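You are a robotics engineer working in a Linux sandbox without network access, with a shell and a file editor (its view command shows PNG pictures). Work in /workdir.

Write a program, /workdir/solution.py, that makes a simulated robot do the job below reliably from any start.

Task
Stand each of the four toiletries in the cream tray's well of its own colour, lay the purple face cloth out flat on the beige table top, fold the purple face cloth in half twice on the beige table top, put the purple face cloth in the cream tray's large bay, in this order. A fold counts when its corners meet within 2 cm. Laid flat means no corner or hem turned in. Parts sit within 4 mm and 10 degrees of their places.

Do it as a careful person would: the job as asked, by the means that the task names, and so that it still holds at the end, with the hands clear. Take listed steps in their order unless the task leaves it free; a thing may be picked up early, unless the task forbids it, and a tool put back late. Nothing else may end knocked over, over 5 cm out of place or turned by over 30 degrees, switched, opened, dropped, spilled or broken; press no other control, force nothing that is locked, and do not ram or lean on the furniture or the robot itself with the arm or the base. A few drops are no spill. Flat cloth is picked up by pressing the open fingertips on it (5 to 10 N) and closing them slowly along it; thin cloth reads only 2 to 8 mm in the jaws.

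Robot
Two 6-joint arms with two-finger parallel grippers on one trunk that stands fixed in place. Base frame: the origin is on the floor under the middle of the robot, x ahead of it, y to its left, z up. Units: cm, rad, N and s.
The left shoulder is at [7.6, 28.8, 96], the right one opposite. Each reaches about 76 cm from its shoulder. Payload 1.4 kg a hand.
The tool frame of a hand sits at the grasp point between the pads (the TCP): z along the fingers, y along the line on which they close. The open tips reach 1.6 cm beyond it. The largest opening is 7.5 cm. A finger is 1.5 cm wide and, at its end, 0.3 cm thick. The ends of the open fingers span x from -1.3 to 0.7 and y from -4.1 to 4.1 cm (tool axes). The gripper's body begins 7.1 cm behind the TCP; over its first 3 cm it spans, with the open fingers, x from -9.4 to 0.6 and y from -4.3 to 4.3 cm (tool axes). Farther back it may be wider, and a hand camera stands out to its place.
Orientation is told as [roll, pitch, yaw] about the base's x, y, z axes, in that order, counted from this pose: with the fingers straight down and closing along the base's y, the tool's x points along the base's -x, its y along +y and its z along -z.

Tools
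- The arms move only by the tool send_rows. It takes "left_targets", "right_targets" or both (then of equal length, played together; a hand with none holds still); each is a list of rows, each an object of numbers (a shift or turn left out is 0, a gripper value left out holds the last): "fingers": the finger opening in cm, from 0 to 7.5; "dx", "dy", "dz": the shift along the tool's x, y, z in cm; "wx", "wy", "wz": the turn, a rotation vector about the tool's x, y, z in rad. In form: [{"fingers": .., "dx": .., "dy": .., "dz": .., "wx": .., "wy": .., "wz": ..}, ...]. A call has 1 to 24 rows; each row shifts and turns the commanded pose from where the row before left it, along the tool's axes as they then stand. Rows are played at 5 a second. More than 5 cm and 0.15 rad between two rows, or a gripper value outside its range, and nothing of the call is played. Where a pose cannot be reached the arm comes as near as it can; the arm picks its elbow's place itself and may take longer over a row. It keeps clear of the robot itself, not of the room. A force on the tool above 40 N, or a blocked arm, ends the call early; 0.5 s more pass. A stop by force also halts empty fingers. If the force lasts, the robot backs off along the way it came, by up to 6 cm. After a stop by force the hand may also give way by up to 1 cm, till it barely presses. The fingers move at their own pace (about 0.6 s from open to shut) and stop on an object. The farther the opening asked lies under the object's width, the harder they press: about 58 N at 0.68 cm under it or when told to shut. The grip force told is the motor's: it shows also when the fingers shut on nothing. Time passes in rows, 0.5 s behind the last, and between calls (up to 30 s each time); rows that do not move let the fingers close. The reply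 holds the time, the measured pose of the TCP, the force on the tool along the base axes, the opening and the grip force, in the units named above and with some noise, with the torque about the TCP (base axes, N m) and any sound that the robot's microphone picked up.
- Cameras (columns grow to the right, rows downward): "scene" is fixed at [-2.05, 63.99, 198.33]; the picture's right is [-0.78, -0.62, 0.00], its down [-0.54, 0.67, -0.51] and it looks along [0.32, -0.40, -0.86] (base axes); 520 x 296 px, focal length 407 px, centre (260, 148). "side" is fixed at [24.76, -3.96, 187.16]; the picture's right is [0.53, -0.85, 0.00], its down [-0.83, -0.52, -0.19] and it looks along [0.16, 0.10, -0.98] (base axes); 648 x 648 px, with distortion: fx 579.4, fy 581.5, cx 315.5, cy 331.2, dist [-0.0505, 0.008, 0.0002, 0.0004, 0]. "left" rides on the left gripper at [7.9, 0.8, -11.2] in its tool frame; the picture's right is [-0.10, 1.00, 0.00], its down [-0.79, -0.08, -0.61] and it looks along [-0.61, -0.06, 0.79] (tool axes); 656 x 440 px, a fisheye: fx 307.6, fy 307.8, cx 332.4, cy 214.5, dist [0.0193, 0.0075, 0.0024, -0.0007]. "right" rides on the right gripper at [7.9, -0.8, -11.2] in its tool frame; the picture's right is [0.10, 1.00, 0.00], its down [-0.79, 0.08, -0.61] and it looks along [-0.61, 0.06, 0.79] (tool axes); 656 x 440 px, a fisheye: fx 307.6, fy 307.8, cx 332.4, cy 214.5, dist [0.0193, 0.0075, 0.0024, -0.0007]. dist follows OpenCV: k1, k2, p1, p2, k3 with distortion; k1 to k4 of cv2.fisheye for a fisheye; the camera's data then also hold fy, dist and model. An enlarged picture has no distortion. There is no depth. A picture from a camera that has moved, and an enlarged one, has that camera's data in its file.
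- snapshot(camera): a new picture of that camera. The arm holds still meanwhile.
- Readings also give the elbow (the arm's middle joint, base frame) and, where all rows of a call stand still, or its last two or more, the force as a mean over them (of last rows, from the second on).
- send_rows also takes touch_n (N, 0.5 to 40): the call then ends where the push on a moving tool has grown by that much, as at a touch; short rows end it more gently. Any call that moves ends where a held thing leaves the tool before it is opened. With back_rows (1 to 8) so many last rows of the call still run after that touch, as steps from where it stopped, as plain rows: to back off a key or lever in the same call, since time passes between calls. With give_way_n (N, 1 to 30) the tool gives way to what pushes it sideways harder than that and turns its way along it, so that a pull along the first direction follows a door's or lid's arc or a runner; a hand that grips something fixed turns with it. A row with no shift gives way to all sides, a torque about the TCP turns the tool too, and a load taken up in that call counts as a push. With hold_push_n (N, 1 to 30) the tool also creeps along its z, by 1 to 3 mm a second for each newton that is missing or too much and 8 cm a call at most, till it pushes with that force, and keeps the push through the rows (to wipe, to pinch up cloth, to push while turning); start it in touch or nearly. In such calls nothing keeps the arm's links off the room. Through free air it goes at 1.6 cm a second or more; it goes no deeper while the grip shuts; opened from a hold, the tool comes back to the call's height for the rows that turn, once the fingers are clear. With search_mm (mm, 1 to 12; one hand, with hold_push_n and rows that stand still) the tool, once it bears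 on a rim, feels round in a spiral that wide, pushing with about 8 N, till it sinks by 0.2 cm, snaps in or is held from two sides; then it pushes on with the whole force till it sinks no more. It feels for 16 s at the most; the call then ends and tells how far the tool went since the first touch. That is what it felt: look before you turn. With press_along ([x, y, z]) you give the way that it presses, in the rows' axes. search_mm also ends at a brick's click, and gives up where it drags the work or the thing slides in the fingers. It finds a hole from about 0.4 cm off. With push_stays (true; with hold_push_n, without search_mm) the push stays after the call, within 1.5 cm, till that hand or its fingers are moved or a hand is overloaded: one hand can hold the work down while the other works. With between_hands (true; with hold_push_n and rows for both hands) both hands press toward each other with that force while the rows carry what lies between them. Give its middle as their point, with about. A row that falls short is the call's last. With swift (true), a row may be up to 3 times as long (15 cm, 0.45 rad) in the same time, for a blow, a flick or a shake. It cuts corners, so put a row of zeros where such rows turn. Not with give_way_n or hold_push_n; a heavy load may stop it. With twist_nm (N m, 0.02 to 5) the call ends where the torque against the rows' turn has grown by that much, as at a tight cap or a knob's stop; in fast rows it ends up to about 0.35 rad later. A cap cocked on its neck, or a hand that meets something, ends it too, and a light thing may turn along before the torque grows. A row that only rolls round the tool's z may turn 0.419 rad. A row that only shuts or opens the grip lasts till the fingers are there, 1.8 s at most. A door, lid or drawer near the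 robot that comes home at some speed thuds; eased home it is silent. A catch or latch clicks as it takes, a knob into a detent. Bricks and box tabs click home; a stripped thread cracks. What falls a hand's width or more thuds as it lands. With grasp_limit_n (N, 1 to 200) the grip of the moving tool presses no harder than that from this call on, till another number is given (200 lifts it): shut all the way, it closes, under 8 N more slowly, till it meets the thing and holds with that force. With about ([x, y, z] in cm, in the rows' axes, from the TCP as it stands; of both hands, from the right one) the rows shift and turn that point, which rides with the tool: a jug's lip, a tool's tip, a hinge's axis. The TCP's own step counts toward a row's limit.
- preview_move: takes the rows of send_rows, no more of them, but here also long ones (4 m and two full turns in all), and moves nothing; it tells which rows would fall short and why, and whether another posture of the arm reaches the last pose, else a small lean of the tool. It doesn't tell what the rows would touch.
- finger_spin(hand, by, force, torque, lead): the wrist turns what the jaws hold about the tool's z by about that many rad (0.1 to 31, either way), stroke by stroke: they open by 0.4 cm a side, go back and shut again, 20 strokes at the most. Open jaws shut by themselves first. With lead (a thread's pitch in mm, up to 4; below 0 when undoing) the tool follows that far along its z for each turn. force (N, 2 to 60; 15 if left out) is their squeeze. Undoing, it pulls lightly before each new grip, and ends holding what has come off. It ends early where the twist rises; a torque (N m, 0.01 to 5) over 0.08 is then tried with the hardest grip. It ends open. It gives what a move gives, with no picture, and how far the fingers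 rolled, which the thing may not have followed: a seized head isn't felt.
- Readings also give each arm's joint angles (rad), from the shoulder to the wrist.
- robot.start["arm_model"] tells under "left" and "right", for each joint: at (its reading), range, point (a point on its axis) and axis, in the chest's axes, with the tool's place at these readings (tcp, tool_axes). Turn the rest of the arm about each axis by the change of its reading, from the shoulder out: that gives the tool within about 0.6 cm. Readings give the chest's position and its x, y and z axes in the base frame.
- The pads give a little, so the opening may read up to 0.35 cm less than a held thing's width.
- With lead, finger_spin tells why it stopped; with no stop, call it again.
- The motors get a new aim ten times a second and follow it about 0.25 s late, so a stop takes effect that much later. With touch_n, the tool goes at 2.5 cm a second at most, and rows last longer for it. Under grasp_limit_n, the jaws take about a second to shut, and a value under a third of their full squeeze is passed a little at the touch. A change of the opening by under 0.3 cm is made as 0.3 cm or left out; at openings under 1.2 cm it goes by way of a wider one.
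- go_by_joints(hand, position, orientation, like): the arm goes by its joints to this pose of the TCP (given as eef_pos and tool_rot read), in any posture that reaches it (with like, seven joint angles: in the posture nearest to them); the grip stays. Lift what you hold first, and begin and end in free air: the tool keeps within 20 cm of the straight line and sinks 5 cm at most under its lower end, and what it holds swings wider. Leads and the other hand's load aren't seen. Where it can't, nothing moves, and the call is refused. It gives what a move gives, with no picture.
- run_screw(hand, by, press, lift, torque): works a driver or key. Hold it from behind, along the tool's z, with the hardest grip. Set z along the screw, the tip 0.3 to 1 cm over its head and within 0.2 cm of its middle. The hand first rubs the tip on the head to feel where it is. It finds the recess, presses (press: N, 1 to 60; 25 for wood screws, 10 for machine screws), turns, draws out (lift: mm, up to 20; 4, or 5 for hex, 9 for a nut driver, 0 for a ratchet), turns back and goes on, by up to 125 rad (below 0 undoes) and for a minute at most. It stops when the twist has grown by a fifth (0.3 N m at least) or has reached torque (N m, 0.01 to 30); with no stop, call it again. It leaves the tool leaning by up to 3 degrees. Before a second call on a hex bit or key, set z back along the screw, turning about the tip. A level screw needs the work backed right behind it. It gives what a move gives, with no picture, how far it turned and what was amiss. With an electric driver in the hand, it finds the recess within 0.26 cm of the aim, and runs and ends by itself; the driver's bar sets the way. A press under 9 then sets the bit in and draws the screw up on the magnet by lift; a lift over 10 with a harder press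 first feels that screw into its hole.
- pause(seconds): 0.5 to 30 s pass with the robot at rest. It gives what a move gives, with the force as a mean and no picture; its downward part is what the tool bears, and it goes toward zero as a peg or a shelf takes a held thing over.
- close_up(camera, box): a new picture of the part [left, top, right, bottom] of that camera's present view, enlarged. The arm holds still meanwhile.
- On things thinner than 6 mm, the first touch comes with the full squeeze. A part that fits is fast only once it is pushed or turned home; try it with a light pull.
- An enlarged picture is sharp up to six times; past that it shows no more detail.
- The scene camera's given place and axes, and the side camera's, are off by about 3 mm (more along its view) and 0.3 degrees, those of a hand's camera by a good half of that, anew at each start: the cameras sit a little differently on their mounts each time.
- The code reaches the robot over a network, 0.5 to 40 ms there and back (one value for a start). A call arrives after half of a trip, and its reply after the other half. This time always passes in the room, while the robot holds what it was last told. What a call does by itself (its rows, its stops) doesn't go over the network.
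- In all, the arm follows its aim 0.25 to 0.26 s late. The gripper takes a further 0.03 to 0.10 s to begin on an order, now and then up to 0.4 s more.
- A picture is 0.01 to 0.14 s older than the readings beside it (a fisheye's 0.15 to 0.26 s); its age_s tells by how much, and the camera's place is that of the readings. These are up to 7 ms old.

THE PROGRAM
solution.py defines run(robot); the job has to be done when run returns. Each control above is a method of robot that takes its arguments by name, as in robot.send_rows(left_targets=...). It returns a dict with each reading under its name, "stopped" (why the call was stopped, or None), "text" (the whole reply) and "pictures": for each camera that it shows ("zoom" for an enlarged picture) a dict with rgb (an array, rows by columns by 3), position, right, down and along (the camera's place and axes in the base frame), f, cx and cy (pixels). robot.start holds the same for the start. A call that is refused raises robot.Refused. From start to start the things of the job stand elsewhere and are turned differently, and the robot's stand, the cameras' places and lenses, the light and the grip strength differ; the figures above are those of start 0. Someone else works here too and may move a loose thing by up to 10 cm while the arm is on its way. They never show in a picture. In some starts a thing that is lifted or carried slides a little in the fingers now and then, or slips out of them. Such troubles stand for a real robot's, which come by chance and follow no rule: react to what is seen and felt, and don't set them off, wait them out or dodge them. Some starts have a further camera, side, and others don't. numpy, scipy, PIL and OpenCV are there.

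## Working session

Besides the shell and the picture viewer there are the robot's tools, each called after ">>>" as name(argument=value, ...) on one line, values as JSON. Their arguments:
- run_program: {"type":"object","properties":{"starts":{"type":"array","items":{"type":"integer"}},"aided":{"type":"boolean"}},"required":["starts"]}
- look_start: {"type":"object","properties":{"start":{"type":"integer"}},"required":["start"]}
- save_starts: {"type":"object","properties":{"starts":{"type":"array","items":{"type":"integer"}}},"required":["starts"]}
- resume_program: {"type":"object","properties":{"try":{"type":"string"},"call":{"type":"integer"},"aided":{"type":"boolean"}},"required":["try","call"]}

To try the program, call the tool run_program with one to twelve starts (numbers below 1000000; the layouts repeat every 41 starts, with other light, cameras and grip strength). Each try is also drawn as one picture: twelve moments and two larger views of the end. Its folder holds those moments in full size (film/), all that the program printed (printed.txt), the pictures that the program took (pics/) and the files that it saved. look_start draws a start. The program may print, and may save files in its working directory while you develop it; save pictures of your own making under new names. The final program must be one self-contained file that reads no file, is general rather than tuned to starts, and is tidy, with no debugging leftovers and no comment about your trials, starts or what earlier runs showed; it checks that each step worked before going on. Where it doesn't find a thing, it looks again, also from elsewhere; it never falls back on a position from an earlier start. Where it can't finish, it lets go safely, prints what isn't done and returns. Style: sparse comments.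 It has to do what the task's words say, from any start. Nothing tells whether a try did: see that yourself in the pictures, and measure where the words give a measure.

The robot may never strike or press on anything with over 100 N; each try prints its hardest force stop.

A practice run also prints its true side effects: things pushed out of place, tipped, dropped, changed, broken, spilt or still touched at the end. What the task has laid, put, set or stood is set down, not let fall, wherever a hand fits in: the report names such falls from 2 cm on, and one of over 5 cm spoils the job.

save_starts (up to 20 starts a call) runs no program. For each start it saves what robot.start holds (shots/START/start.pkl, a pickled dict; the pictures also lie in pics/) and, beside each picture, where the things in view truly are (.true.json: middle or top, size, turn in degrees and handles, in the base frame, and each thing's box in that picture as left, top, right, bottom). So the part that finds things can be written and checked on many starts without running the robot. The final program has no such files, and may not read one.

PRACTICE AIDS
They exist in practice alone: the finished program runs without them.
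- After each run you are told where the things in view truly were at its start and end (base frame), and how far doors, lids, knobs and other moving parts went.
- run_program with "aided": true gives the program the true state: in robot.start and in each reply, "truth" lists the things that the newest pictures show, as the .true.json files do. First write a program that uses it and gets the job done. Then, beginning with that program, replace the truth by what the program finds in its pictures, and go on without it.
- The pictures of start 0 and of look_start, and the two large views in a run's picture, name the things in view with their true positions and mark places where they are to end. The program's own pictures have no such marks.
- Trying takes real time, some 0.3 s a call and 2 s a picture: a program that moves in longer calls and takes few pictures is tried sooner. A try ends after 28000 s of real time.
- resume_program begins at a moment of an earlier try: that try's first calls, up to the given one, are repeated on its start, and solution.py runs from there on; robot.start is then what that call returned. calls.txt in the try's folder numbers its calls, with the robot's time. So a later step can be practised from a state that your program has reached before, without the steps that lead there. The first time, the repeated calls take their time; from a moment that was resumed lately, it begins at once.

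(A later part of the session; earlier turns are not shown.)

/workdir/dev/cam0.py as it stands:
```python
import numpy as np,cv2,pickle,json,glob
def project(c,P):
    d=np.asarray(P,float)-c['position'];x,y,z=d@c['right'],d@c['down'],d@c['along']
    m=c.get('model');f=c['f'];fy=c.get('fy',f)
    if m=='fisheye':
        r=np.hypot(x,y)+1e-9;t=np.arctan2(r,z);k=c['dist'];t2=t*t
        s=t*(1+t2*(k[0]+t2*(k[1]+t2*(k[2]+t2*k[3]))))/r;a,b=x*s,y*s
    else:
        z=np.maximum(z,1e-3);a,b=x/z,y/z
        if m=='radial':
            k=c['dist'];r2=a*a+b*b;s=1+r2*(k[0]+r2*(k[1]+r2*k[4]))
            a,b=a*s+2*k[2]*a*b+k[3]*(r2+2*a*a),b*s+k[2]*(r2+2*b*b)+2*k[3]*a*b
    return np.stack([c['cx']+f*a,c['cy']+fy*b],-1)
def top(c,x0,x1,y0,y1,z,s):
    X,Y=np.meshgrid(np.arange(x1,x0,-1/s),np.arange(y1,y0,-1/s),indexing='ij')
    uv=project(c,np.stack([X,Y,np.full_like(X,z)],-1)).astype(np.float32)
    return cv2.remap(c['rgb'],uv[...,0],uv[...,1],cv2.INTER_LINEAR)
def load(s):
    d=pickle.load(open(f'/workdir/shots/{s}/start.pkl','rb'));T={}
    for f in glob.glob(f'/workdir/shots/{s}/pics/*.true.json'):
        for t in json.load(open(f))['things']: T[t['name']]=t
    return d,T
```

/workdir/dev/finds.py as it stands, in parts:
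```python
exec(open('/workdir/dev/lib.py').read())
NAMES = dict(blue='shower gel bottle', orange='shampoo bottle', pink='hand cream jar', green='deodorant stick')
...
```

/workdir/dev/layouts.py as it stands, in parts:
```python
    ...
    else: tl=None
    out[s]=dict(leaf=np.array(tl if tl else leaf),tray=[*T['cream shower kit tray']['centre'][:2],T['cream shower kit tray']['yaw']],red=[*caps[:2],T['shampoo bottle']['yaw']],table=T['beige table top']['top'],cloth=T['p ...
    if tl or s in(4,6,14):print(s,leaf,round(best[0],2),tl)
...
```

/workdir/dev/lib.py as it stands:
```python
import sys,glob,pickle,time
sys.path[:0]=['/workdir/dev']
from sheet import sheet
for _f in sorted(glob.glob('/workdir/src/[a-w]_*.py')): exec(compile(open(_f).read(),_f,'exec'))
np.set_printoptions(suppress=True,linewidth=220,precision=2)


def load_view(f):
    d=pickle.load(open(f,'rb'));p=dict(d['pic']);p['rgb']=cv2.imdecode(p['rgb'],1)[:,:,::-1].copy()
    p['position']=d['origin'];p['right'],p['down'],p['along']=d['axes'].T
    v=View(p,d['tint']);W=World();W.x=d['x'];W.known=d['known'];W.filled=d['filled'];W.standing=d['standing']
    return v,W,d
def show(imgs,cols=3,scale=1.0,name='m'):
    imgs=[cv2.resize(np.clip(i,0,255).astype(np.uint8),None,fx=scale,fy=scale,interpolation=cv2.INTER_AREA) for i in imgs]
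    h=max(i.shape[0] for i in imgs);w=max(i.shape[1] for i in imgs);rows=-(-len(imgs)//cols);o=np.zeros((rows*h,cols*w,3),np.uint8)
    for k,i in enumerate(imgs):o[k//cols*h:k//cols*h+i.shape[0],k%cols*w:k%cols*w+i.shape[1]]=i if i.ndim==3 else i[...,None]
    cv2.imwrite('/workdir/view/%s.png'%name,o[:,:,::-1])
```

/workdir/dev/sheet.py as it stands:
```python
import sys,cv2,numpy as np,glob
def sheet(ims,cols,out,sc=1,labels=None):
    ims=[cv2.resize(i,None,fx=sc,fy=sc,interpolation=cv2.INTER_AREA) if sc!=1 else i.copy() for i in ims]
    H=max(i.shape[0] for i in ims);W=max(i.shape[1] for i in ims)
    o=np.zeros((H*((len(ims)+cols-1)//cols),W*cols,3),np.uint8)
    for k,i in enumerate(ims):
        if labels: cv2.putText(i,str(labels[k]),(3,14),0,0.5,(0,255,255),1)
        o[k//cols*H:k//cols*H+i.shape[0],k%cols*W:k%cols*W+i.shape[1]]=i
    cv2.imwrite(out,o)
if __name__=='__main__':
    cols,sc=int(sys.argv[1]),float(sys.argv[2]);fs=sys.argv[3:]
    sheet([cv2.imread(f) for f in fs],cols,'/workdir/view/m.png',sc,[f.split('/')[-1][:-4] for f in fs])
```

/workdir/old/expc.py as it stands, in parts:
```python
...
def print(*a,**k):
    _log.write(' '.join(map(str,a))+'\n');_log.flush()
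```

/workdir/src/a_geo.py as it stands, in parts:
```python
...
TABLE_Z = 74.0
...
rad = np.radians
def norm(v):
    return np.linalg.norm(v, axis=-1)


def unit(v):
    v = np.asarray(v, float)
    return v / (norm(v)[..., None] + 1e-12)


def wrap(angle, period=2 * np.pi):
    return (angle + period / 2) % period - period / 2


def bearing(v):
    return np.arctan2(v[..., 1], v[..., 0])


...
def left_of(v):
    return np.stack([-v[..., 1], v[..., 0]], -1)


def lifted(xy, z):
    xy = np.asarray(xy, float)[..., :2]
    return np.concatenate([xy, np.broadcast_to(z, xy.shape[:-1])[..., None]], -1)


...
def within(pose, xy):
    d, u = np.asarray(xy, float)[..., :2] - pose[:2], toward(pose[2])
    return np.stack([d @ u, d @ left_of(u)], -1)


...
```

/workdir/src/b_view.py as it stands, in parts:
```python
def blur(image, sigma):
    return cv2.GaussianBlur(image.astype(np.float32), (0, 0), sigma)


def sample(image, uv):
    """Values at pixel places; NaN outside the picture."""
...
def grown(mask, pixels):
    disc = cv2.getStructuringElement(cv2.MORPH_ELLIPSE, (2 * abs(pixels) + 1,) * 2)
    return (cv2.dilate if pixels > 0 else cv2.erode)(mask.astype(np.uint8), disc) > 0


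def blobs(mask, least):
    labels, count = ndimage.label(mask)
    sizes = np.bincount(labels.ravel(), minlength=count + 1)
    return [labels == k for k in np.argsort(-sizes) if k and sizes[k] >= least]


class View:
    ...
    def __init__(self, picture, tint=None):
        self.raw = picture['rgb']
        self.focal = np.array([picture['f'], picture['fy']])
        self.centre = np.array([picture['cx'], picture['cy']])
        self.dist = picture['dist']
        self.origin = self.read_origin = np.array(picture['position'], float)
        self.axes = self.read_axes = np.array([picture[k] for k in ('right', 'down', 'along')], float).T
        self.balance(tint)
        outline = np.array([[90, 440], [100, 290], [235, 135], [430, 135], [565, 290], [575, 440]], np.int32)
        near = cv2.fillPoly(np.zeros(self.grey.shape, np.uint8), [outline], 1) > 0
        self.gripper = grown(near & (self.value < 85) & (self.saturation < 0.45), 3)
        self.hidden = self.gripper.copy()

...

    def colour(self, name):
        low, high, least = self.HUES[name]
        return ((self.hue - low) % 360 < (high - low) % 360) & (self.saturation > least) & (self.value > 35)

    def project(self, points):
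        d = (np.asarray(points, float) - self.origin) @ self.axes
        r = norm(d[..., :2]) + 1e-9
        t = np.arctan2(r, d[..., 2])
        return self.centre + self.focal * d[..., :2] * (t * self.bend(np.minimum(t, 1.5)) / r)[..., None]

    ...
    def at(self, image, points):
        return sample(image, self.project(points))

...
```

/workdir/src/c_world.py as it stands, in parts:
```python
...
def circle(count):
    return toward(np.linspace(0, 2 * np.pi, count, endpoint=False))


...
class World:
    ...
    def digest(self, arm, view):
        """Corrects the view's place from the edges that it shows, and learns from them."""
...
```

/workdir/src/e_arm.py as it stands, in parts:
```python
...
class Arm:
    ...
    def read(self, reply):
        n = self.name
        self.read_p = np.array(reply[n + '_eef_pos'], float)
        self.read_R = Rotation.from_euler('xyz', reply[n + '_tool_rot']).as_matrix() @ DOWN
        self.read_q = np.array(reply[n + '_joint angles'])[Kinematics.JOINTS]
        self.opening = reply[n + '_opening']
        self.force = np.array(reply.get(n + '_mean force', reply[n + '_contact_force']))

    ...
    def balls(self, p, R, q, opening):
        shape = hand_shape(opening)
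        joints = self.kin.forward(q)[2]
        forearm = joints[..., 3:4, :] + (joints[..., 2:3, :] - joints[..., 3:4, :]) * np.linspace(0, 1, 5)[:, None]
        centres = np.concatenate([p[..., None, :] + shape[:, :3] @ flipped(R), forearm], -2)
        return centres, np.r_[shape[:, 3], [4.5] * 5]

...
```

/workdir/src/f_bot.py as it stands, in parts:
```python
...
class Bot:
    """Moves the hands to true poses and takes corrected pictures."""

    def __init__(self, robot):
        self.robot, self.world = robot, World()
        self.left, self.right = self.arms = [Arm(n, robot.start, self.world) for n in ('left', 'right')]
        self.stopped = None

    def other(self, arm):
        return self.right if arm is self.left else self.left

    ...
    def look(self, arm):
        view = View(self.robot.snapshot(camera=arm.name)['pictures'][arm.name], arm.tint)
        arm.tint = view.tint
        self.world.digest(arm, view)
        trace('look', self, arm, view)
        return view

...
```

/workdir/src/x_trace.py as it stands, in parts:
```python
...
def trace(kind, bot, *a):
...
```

```bash
cd /workdir && python3 dev/sheet.py 4 0.5 $(ls runs/011_*/e*kite*.png runs/010_*/e*kite*.png runs/011_start3*/e*laid*.png | head -12) && ls runs/011_*/e*kite*.png runs/010_*/e*kite*.png runs/011_start3*/e*laid*.png | head -12; grep -h -E "^(kite|free)" runs/011_*/log.txt | cut -c1-200
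```

```text
runs/011_start10/e02_kite_side.png
runs/011_start36/e03_kite_side.png
runs/011_start36/e11_laid_side.png
runs/011_start36/e18_laid_side.png
runs/011_start36/e25_laid_side.png
runs/011_start37/e05_kite_side.png
runs/011_start37/e13_laid_side.png
runs/011_start37/e21_laid_side.png
runs/011_start37/e28_laid_side.png
runs/011_start39/e02_kite_side.png
runs/011_start39/e11_laid_side.png
runs/011_start39/e18_laid_side.png
kite t 30.5 104 [] [[43.9, 8.6, 74.7], [50.2, -7.0, 74.3], [48.2, 3.1, 74.3], [24.1, -7.3, 75.7]] 0.41 77.4
free t 78.3 220 [] [[24.3, 16.7, 75.2], [53.3, 13.8, 75.0], [50.5, -15.6, 74.3], [21.0, -12.0, 74.5]] 1.0 75.3
kite t 37.7 125 [] [[55.9, -5.2, 74.3], [62.5, -14.1, 74.8], [41.3, -5.8, 74.3], [35.8, -11.0, 74.3]] 0.4 77.8
free t 95.4 274 [] [[47.4, -17.3, 74.3], [54.7, -21.2, 74.7], [36.8, -18.9, 74.3], [36.6, -17.7, 74.3]] 0.37 78.0
free t 150.7 445 [] [[54.2, -20.1, 74.7], [26.7, -17.8, 76.6], [50.3, -16.5, 74.3], [34.3, -17.8, 74.3]] 0.34 78.0
free t 210.6 682 [] [[26.5, -15.8, 75.4], [48.6, -24.8, 77.4], [35.6, -19.6, 74.3], [54.1, -13.4, 74.3]] 0.33 78.3
kite t 63.7 155 [] [[57.0, -21.5, 74.3], [69.0, -19.0, 74.6], [47.6, -35.1, 74.3], [40.0, -15.5, 75.1]] 0.43 79.4
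free t 129.8 388 [] [[33.3, 0.7, 74.3], [38.6, -5.3, 74.3], [33.2, -10.8, 75.3], [32.7, -5.8, 74.6]] 0.29 78.5
free t 188.8 676 [] [[42.9, -0.8, 74.4], [24.8, 1.8, 76.4], [24.6, -9.1, 77.2], [31.5, -12.5, 76.0]] 0.38 79.2
free t 239.4 931 [] [[35.9, -5.0, 74.3], [47.0, -0.2, 76.0], [44.0, -0.2, 76.3], [18.5, -7.3, 78.3]] 0.36 79.5
kite t 37.0 121 [] [[37.3, 0.6, 74.5], [49.3, 15.5, 74.5], [46.3, 8.7, 75.0], [19.2, 5.8, 75.6]] 0.42 77.7
free t 93.3 318 [] [[36.3, -1.0, 74.3], [46.2, 3.4, 74.6], [44.2, -1.2, 74.3], [18.1, 0.3, 75.3]] 0.49 77.6
free t 142.6 547 [] [[34.0, -2.0, 74.9], [41.4, 5.1, 74.3], [27.4, -2.8, 76.6], [37.7, -0.7, 74.3]] 0.33 78.3
free t 196.2 815 [] [[27.1, -5.5, 74.3], [33.7, -1.3, 75.9], [45.1, 6.5, 74.3], [44.1, -4.1, 74.3]] 0.35 79.0ls: cannot access 'runs/010_*/e*kite*.png': No such file or directory
ls: cannot access 'runs/010_*/e*kite*.png': No such file or directory
```

View /workdir/view/m.png

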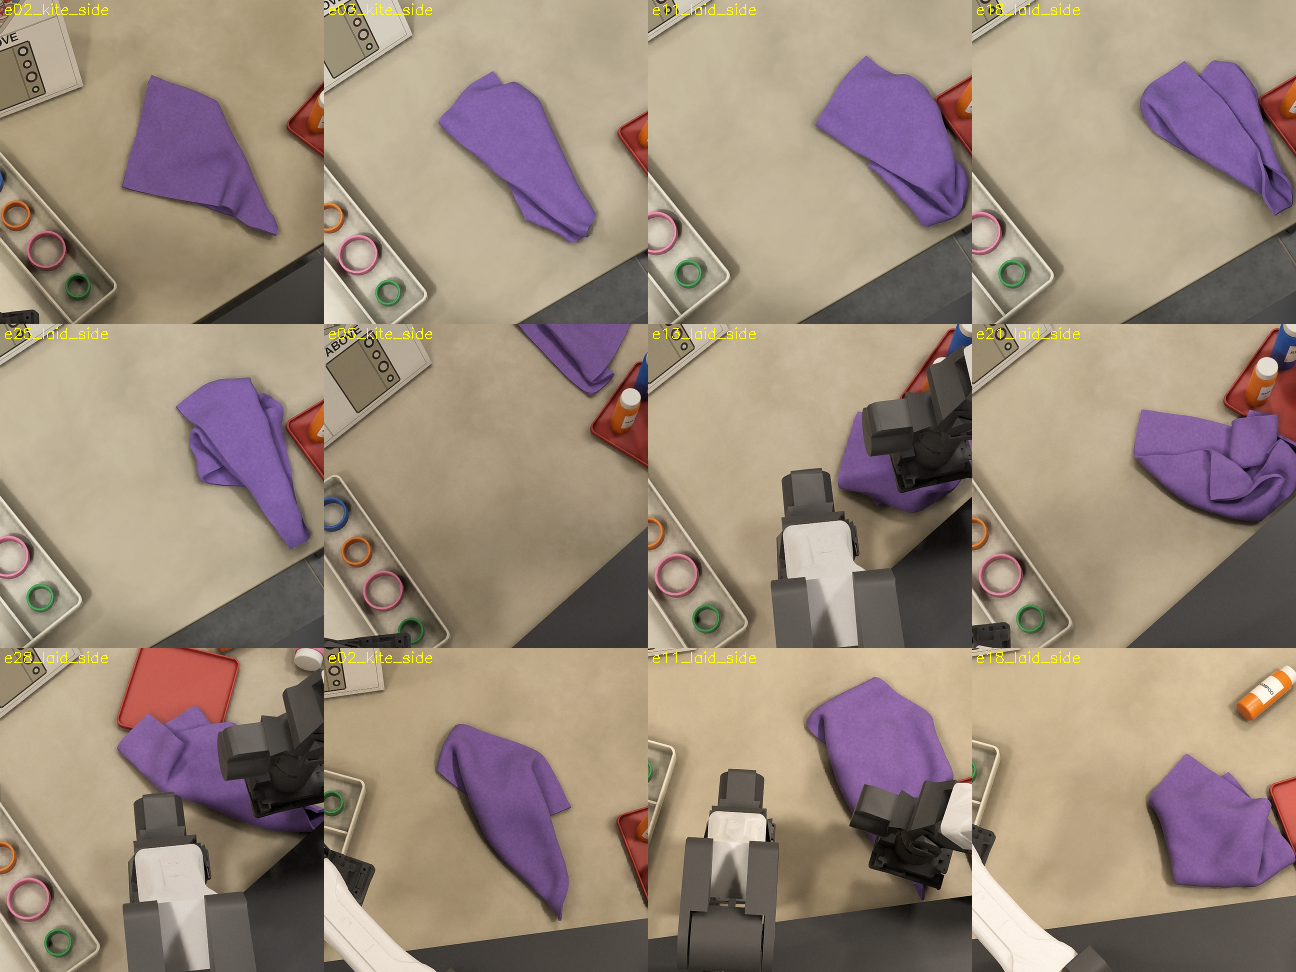

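```bash
cd /workdir && cat > dev/t.py <<'E'
exec(open('/workdir/dev/lib.py').read())
from cam0 import load
I=[]
for k in range(60):
    s,T=load(k)
    if 'side' not in s['pictures'] or 'purple face cloth' not in T:continue
    c=s['pictures']['side'];C=np.array(T['purple face cloth']['own_corners']);m=np.array(T['purple face cloth']['centre'])
    A=np.array([c[x] for x in('right','down','along')])
    g=np.stack(np.meshgrid(np.linspace(19,-19,260),np.linspace(19,-19,260)),-1)[...,::-1]+m[:2]
    d=(lifted(g,75)-c['position'])@A.T;x=d[...,:2]/d[...,2:];r2=(x**2).sum(-1,keepdims=True);D=c.get('dist',[0,0]);x=x*(1+D[0]*r2+D[1]*r2**2)
    uv=x*[c['f'],c.get('fy',c['f'])]+[c['cx'],c['cy']]
    im=np.nan_to_num(sample(c['rgb'],uv)).astype(np.uint8).copy()
    if ((im[...,2].astype(int)-im[...,1])>25).mean()<0.17:continue
    for i,p in enumerate(C):
        u=((19-(p[:2]-m[:2]))[::-1]*260/38).astype(int);cv2.circle(im,tuple(u),3,(255,255,0),-1);cv2.putText(im,str(i),tuple(u+4),0,.5,(0,0,0),1)
    cv2.putText(im,str(k),(3,14),0,.5,(255,0,0),1);I.append(im)
print(len(I));show(I[:20],5)
E
python3 dev/t.py
```

```text
48
```

View /workdir/view/m.png

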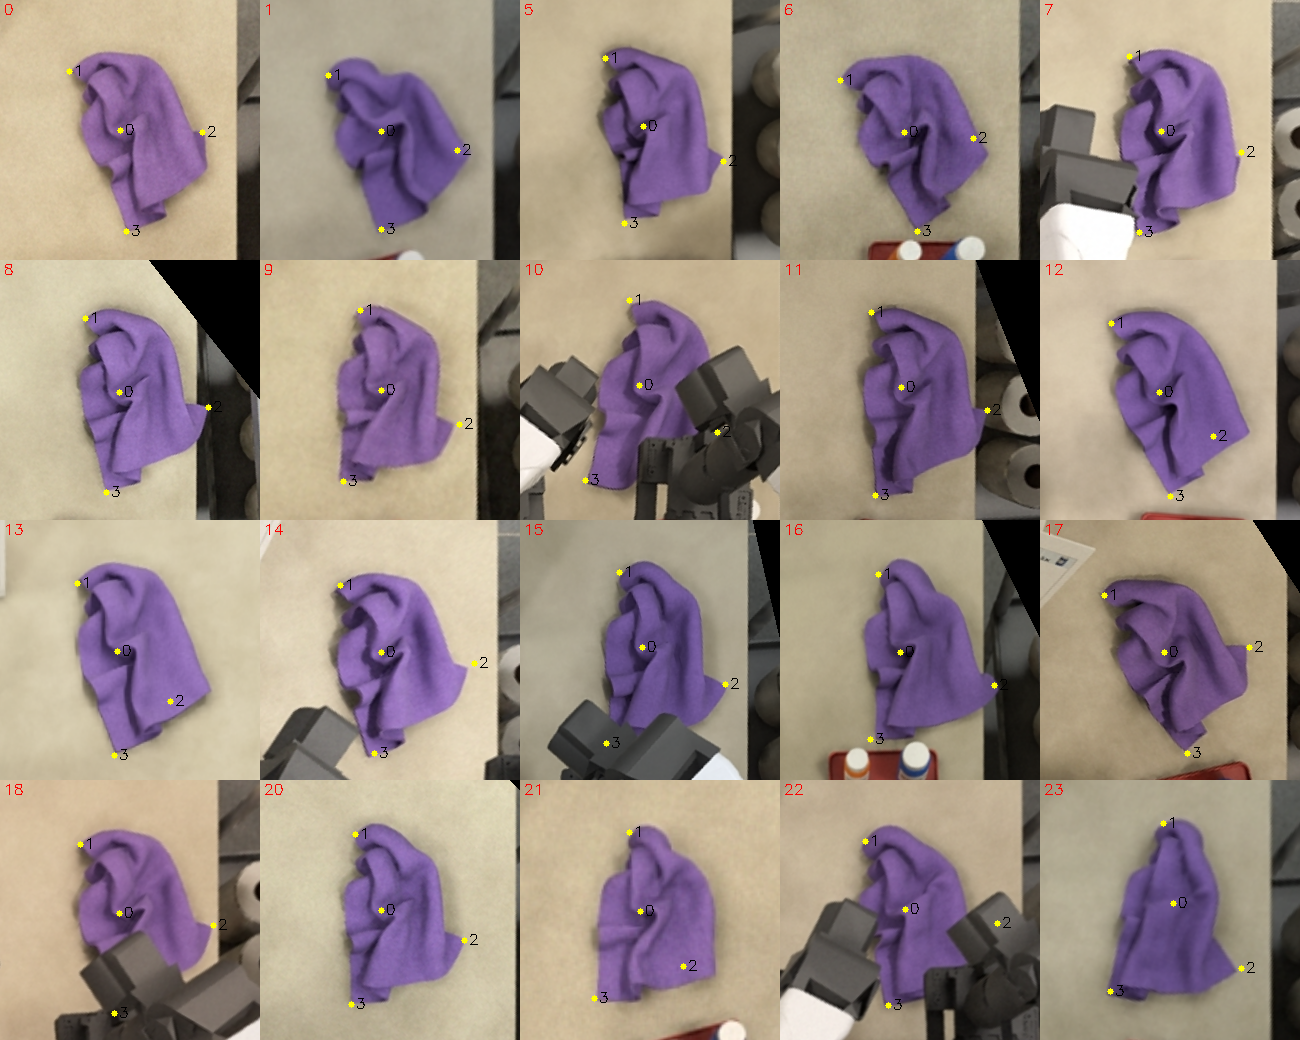

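```bash
cd /workdir && python3 - <<'E'
s=open('src/b_view.py').read()
s=s.replace("""        near = cv2.fillPoly(np.zeros(self.grey.shape, np.uint8), [outline], 1) > 0
        self.gripper = grown(near & (self.value < 85)""","""        self.by_fingers = cv2.fillPoly(np.zeros(self.grey.shape, np.uint8), [outline], 1) > 0
        self.gripper = grown(self.by_fingers & (self.value < 85)""")
s=s.replace("""    def colour(self, name):""","""    def behind(self, centres, radii):
        \"\"\"The pixels that these balls cover.\"\"\"
        mask, offset = np.zeros(self.grey.shape, np.uint8), centres - self.origin
        for uv, size, facing in zip(self.project(centres), radii / norm(offset), unit(offset) @ self.axes[:, 2]):
            if facing > 0.2:
                cv2.circle(mask, tuple(uv.astype(int).tolist()), int(1.15 * size * self.focal[0]) + 4, 1, -1)
        return mask > 0

    def colour(self, name):""")
open('src/b_view.py','w').write(s)
s=open('src/f_bot.py').read()
s=s.replace("""        self.world.digest(arm, view)
        trace('look'""","""        other = self.other(arm)
        view.hidden |= view.behind(*other.balls(*other.pose, other.read_q, other.opening))
        self.world.digest(arm, view)
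        trace('look'""")
open('src/f_bot.py','w').write(s)
E
cat > src/h_outline.py <<'E'


class Corner:
    """A point of the cloth's outline: its place, the ways along its two edges and how far these run straight."""

    def __init__(self, ring, seen, k, step):
        def stretch(sign, start, end):
            return ring[(k + sign * np.arange(round(start / step), round(end / step) + 1)) % len(ring)]

        lines = []
        for sign in (1, -1):
            points = stretch(sign, 0.8, 3.6)
            way = np.linalg.svd(points - points.mean(0))[2][0]
            lines.append((points.mean(0), way * np.sign(way @ (points[-1] - points[0]))))
        (a, u), (b, v) = lines
        self.edges, self.inward = np.array([u, v]), unit(u + v)
        self.angle = math.acos(np.clip(u @ v, -1, 1))
        apex = a + u * np.linalg.lstsq(np.c_[u, -v], b - a, rcond=1e-3)[0][0]
        self.blunt = norm(ring - apex).min()
        self.at = apex if self.blunt < 0.6 else ring[k]
        self.runs = []
        for sign in (1, -1):
            points = stretch(sign, 0.8, 32) - self.at
            bulge = np.abs(np.tril(left_of(unit(points)) @ points.T)).max(1)
            self.runs.append(norm(points[np.argmax(np.r_[bulge > 0.3 + 0.025 * norm(points), True]) - 1]))
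        self.seen = seen[(k + np.arange(-8, 9)) % len(ring)].mean() > 0.7

    @property
    def squareness(self):
        """About 1 for one of the cloth's own corners lying free, less for the end of a fold."""
        right = math.exp(-((self.angle - np.pi / 2) / 0.3) ** 2)
        return right * (0.5 + 0.25 * np.minimum(np.array(self.runs) / 10, 1).sum()) / (1 + (self.blunt / 0.8) ** 2)


class Outline:
    """The cloth's outline on the table top, merged from some views."""
    CELL, STEP = 0.15, 0.2

    def __init__(self, views, centre, half=36.0, z=TABLE_Z + 0.3):
        self.views = views
        self.origin = np.asarray(centre[:2]) - half
        cells = self.origin + self.CELL * np.stack(np.mgrid[:2 * half / self.CELL, :2 * half / self.CELL], -1)
        cloth, bare = np.zeros((2,) + cells.shape[:2], bool)
        for view in views:
            purple = view.colour('purple')
            clear = ~purple & ~view.hidden & (view.table | view.colour('red') | ~view.by_fingers) & (view.value > 30)
            close = norm(cells - view.origin[:2]) < 1.9 * (view.origin[2] - z)
            found = view.at(blur(np.dstack([purple, clear]), 0.7), lifted(cells, z)) > 0.5
            cloth |= found[..., 0] & close
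            bare |= found[..., 1] & close
        parts = blobs(grown(grown(cloth & ~bare, -1), 1), 20 / self.CELL ** 2)
        self.found, self.corners = bool(parts), []
        if not parts:
            return
        self.mask = ndimage.binary_fill_holes(parts[0])
        self.area, self.centre = self.mask.sum() * self.CELL ** 2, cells[self.mask].mean(0)
        pixels = max(cv2.findContours(self.mask.astype(np.uint8), cv2.RETR_EXTERNAL, cv2.CHAIN_APPROX_NONE)[0], key=len)[:, 0, ::-1]
        seen = grown(bare & ~self.mask, 5)[tuple(pixels.T)]
        ring = ndimage.gaussian_filter1d(cells[tuple(pixels.T)], 1.2, axis=0, mode='wrap')
        length = np.r_[0, np.cumsum(norm(np.diff(ring, axis=0)))]
        even = np.arange(0, length[-1], self.STEP)
        self.ring = np.stack([np.interp(even, length, c) for c in ring.T], -1)
        self.seen = np.interp(even, length, seen) > 0.5
        ahead, back = (np.roll(self.ring, k, 0) - self.ring for k in (-10, 10))
        bend = wrap(bearing(ahead) - bearing(-back))
        bend *= np.sign(bend.sum())
        peaks = np.nonzero((bend == ndimage.maximum_filter1d(bend, 21, mode='wrap')) & (bend > 0.6))[0]
        self.corners = [c for c in (Corner(self.ring, self.seen, k, self.STEP) for k in peaks) if c.seen]

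    def nearest(self, xy, within):
        near = [c for c in self.corners if norm(c.at - xy) < within]
        return min(near, key=lambda c: norm(c.at - xy), default=None)

    def box(self):
        """The rectangle that fits best, as its four corners, and how far the outline strays from it near each of them."""
        (x, y), size, angle = cv2.minAreaRect(self.ring.astype(np.float32))
        pose, half = np.array([x, y, rad(angle)]), np.array(size) / 2
        local = within(pose, self.ring)
        side = np.argmin(np.c_[half - local, half + local], 1)
        lines = []
        for k in range(4):
            points = self.ring[side == k] if (side == k).sum() > 5 else self.ring
            vx, vy, px, py = cv2.fitLine(points.astype(np.float32), cv2.DIST_HUBER, 0.2, 0.01, 0.01).ravel()
            lines.append((np.array([-vy, vx]), vx * py - vy * px))
        corners = np.array([np.linalg.lstsq(np.array([a[0], b[0]]), np.array([a[1], b[1]]), rcond=1e-3)[0]
                            for a, b in zip(lines, lines[1:] + lines[:1])], float)
        return corners, norm(corners[:, None] - self.ring).min(1)
E
cat >> dev/lib.py <<'E'
def draw(o,C=None,size=300,half=24,marks=()):
    g=np.stack(np.meshgrid(np.linspace(half,-half,size),np.linspace(half,-half,size)),-1)[...,::-1]+o.centre
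    im=np.zeros((size,size,3))
    for v in o.views[::-1]:
        s=v.at(v.raw,lifted(g,74.3));ok=np.isfinite(s[...,0])&((v.at(v.hidden,lifted(g,74.3))<.5)|(im.sum(2)==0));im[ok]=s[ok]
    im=im.astype(np.uint8).copy();px=lambda p:tuple(((half-(np.array(p)[:2]-o.centre))[::-1]*size/2/half).astype(int).tolist())
    for p,s in zip(o.ring[::3],o.seen[::3]):im[min(max(px(p)[1],0),size-1),min(max(px(p)[0],0),size-1)]=(0,255,0) if s else (255,0,0)
    for c in o.corners:cv2.circle(im,px(c.at),3,(0,255,255),1);cv2.putText(im,'%.0f'%(10*c.squareness),px(c.at-3*c.inward),0,.4,(0,0,0),1)
    if C is not None:
        for i,p in enumerate(C):cv2.circle(im,px(p),2,(255,255,0),-1);cv2.putText(im,str(i),px(np.array(p[:2])+[.5,-.7]),0,.35,(255,255,0),1)
    for p in marks:cv2.drawMarker(im,px(p),(255,0,0),1,8,1)
    return im
E
cat > dev/t.py <<'E'
exec(open('/workdir/dev/lib.py').read())
I=[]
for f in [('5/v004','5/v008'),('5/v010',),('13/v004','13/v006'),('13/v008',),('27/v004','27/v008'),('12/v004','12/v006','12/v008'),('12/v010',),('27/v006',)]:
    L=[load_view('runs/016_start'+x+'.pkl') for x in f];T=L[0][2]['T']['purple face cloth'];t=time.time()
    o=Outline([l[0] for l in L],T['centre']);print(f,time.time()-t,o.found and (o.area,o.seen.mean()))
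    if o.found:I.append(draw(o,T['own_corners']))
show(I,4)
E
python3 dev/t.py
```

```text
('5/v004', '5/v008') 0.19011449813842773 (np.float64(354.555), np.float64(0.9722222222222222))
('5/v010',) 0.07525062561035156 (np.float64(207.74249999999998), np.float64(0.47262247838616717))
('13/v004', '13/v006') 0.17100143432617188 (np.float64(336.2175), np.float64(0.7088607594936709))
('13/v008',) 0.09286260604858398 (np.float64(126.74249999999999), np.float64(0.4725274725274725))
('27/v004', '27/v008') 0.16337895393371582 (np.float64(357.0525), np.float64(0.8940092165898618))
('12/v004', '12/v006', '12/v008') 0.25065112113952637 (np.float64(383.84999999999997), np.float64(1.0))
('12/v010',) 0.09508991241455078 (np.float64(291.555), np.float64(0.5040650406504065))
('27/v006',) 0.061536550521850586 (np.float64(324.0), np.float64(0.4522144522144522))
```

View /workdir/view/m.png

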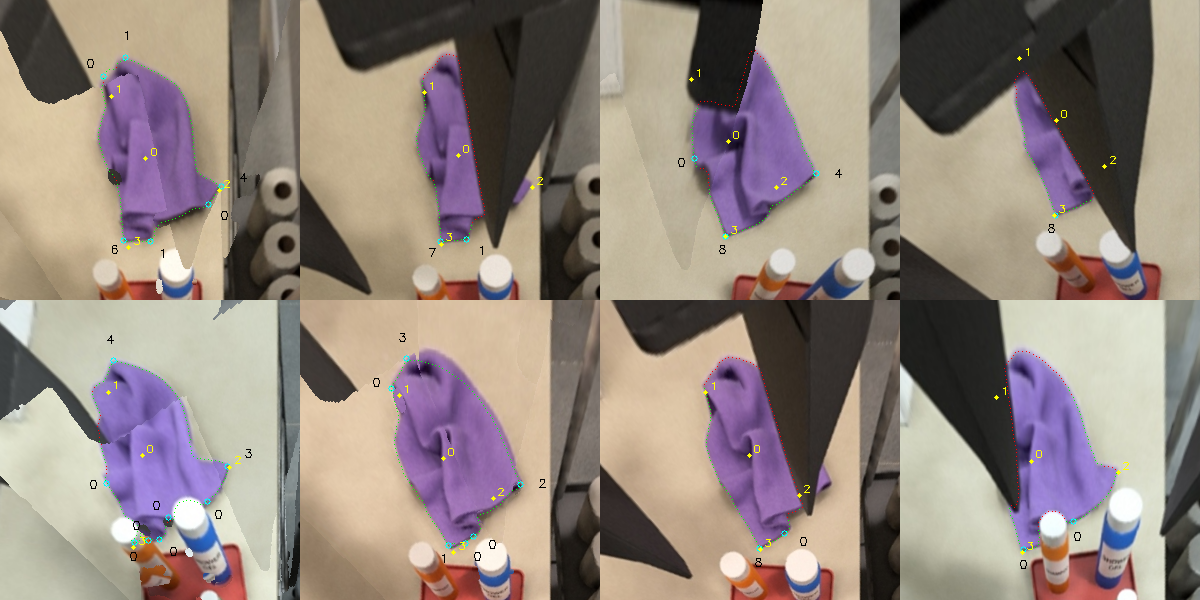

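```bash
cd /workdir && grep -h -E "^(stretch|shut|laid)" runs/011_start10/log.txt | cut -c1-200; sed -n 1,60p old/exp8.py; cut -c1-220 runs/015_start10/log.txt | head -20
```

```text
shut t 10.9 20 [('right', [48.0, -15.4, 74.3], 0.29, [1.0, 0.0, 8.0])] [[60.0, -22.0, 74.3], [74.0, -22.5, 74.3], [54.0, -33.9, 74.3], [47.1, -15.7, 75.1]] 0.43 79.4
shut t 38.2 118 [('right', [26.1, -7.5, 74.4], 0.38, [-1.0, -2.0, 16.0])] [[43.9, 8.6, 74.7], [50.2, -7.0, 74.3], [48.2, 3.1, 74.3], [25.9, -7.7, 76.5]] 0.4 77.4
shut t 48.6 148 [('left', [44.0, 6.6, 74.1], 0.0, [-2.0, 1.0, 7.0])] [[44.1, 9.0, 74.1], [50.2, -6.8, 74.3], [48.3, 3.5, 74.3], [33.4, -10.6, 79.7]] 0.38 79.7
shut t 54.2 162 [('left', [44.1, 7.1, 74.1], 0.19, [-0.0, -0.0, 6.0])] [[44.5, 9.2, 74.4], [50.4, -6.4, 74.3], [48.3, 4.1, 74.3], [33.4, -10.6, 79.7]] 0.39 79.7
stretch 24.0 t 60.9 180 [('left', [49.0, 12.1, 108.1], 0.19, [5.0, -3.0, 3.0]), ('right', [49.1, -11.8, 108.2], 0.29, [2.0, 1.0, 1.0])] [[49.3, 13.4, 106.0], [50.7, 11.6, 79.4], [45.8, -16.4, 81.6], [
stretch 26.0 t 62.3 183 [('left', [49.9, 12.4, 109.0], 0.19, [-6.0, 1.0, -6.0]), ('right', [48.9, -12.2, 107.9], 0.29, [3.0, 3.0, 1.0])] [[50.1, 13.6, 106.8], [52.3, 12.7, 80.2], [45.0, -14.6, 81.1], 
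stretch 28.0 t 63.6 186 [('left', [49.1, 12.9, 108.3], 0.19, [0.0, -4.0, -1.0]), ('right', [48.8, -12.8, 108.1], 0.29, [-2.0, 2.0, -3.0])] [[49.3, 13.8, 106.5], [51.2, 12.3, 79.8], [44.3, -15.4, 81.4]
laid t 72.7 209 [('left', [23.9, 13.2, 76.3], 0.19, [2.0, -7.0, -2.0]), ('right', [24.4, -12.6, 76.4], 0.29, [1.0, 8.0, -2.0])] [[25.2, 15.3, 76.4], [53.3, 13.8, 75.0], [50.7, -15.5, 74.3], [24.1, -12
def run(robot):
    b=X(robot);L,R=b.arms['left'],b.arms['right']
    def park(): b.swing(dict(left=(np.array([20,42,97.]),tool(D(-30),D(10))),right=(np.array([20,-42,97.]),tool(D(30),D(10)))))
    def arc(spec,h):
        path={n:[] for n in spec}
        for t in np.linspace(0,1,9)[1:]:
            for n,(p0,p1,R0,R1) in spec.items():
                s=(1-np.cos(np.pi*t))/2;p=p0+(p1-p0)*(s*.5+t*.5);p[2]=74.6+.8*t+h*np.sin(np.pi*t)
                path[n].append(at(p,blend((p,R0),(p,R1),t)[1]))
        b.play(path,step=2.2,rest=1)
    def release(*ns):
        b.take(robot.send_rows(**{n+'_targets':[{'fingers':3.5}] for n in ns}))
        b.play({n:[at([*b.tip(n)[:2],80],b.arms[n].R),at([*b.tip(n)[:2],88],b.pose(n,[*b.tip(n)[:2],88],up=1))] for n in ns},step=3)
    c=b.corners();m=c.mean(0);ins=lambda i,d=2.:c[i]+unit((m-c[i])*[1,1,0])*d
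    far=dict(left=1,right=2);b.swing(b.to(**{n:[*ins(i)[:2],90] for n,i in far.items()}))
    sp={n:(ins(i),b.pose(n,ins(i)+[6,0,0],np.pi/2)) for n,i in far.items()};b.pinch(sp,3.5)
    b.move({n:at([p[0]+(4 if n=='left' else 7),p[1]+(-1 if n=='left' else -.5),75.5],Rt) for n,(p,Rt) in sp.items()},step=1.5);release('left','right');b.snap('side')
    c=b.corners();m=c.mean(0);ins=lambda i,d=2.:c[i]+unit((m-c[i])*[1,1,0])*d
    side=c[1]-c[2];close=math.atan2(side[1],side[0])
    src,dst=dict(left=0,right=3),dict(left=1,right=2)
    if FAR: src,dst=dst,src
    b.swing(b.to(**{n:[*ins(i)[:2],90] for n,i in src.items()}))
    spec={n:(ins(src[n]),ins(dst[n]),b.pose(n,ins(src[n]),close),b.pose(n,ins(dst[n]),close)) for n in src}
    b.pinch({n:(s[0],s[2]) for n,s in spec.items()},3.5)
    arc(spec,11);b.say('arc','left','right');b.snap('left','arc');b.snap('right','arc')
    release('left','right');b.snap('left','rel');b.snap('right','rel');park();b.zoom(m,20,'fold1');b.zoom(m,20,'fold1','scene') if 'scene' in b.cams else 0;b.say('fold1')
    c=b.corners();e=(c[dst['right']]+c[src['right']])/2;f=(c[dst['left']]+c[src['left']])/2
    along=unit((f-e)*[1,1,0]);across=np.cross(along,[0,0,1])*(1 if FAR else -1)
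    p0=e+across*7+along*1;p1=f+across*7-along*1;close=math.atan2(along[1],along[0])
    n='right';b.swing(b.to(right=[*p0[:2],90]))
    spec={n:(p0,p1,b.pose(n,p0,close),b.pose(n,p1,close))}
    b.pinch({n:(p0,spec[n][2])},4.5);b.snap(n,'shut2')
    arc(spec,11);b.say('arc',n);b.snap(n,'arc2');release(n);b.snap(n,'rel2');park();b.zoom(m,20,'fold2');b.say('fold2')
shut t 90.8 40 [('l', [53.7, 11.3, 75.9], 0.22), ('r', [50.6, -12.7, 74.3], 0.46)] [[27.0, 17.4, 75.1], [54.9, 13.2, 75.4], [51.8, -12.8, 74.3], [22.6, -11.6, 74.5]] 0.97 75.6
shut t 103.8 77 [('l', [29.4, 11.8, 74.0], 0.0), ('r', [28.8, -13.2, 74.1], 0.37)] [[27.9, 13.8, 74.2], [57.0, 13.4, 75.0], [56.6, -15.8, 74.3], [27.5, -13.2, 74.1]] 0.99 75.3
arc t 108.9 96 [('l', [54.9, 13.0, 75.1], 0.0), ('r', [55.3, -14.6, 75.4], 0.35)] [[33.3, -1.9, 74.8], [55.2, 13.6, 75.0], [59.5, -15.3, 74.3], [53.9, -14.5, 75.0]] 0.59 77.3
fold1 t 114.9 116 [] [[33.3, -2.0, 74.8], [55.1, 13.7, 75.0], [60.0, -14.1, 74.3], [57.1, -16.7, 75.7]] 0.6 76.7
shut t 122.2 127 [('r', [52.6, -18.4, 74.0], 0.0)] [[33.3, -2.0, 74.8], [55.1, 13.7, 75.0], [60.0, -14.1, 74.3], [57.1, -16.7, 75.7]] 0.6 76.7
arc t 127.1 136 [('r', [39.0, 1.2, 74.6], 0.0)] [[33.2, -1.7, 74.8], [55.1, 13.7, 75.0], [60.0, -14.1, 74.3], [57.1, -16.7, 75.7]] 0.6 76.7
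fold2 t 133.4 152 [] [[33.0, -2.3, 74.7], [55.0, 13.8, 75.0], [60.0, -14.1, 74.3], [57.1, -16.7, 75.7]] 0.6 76.7
```

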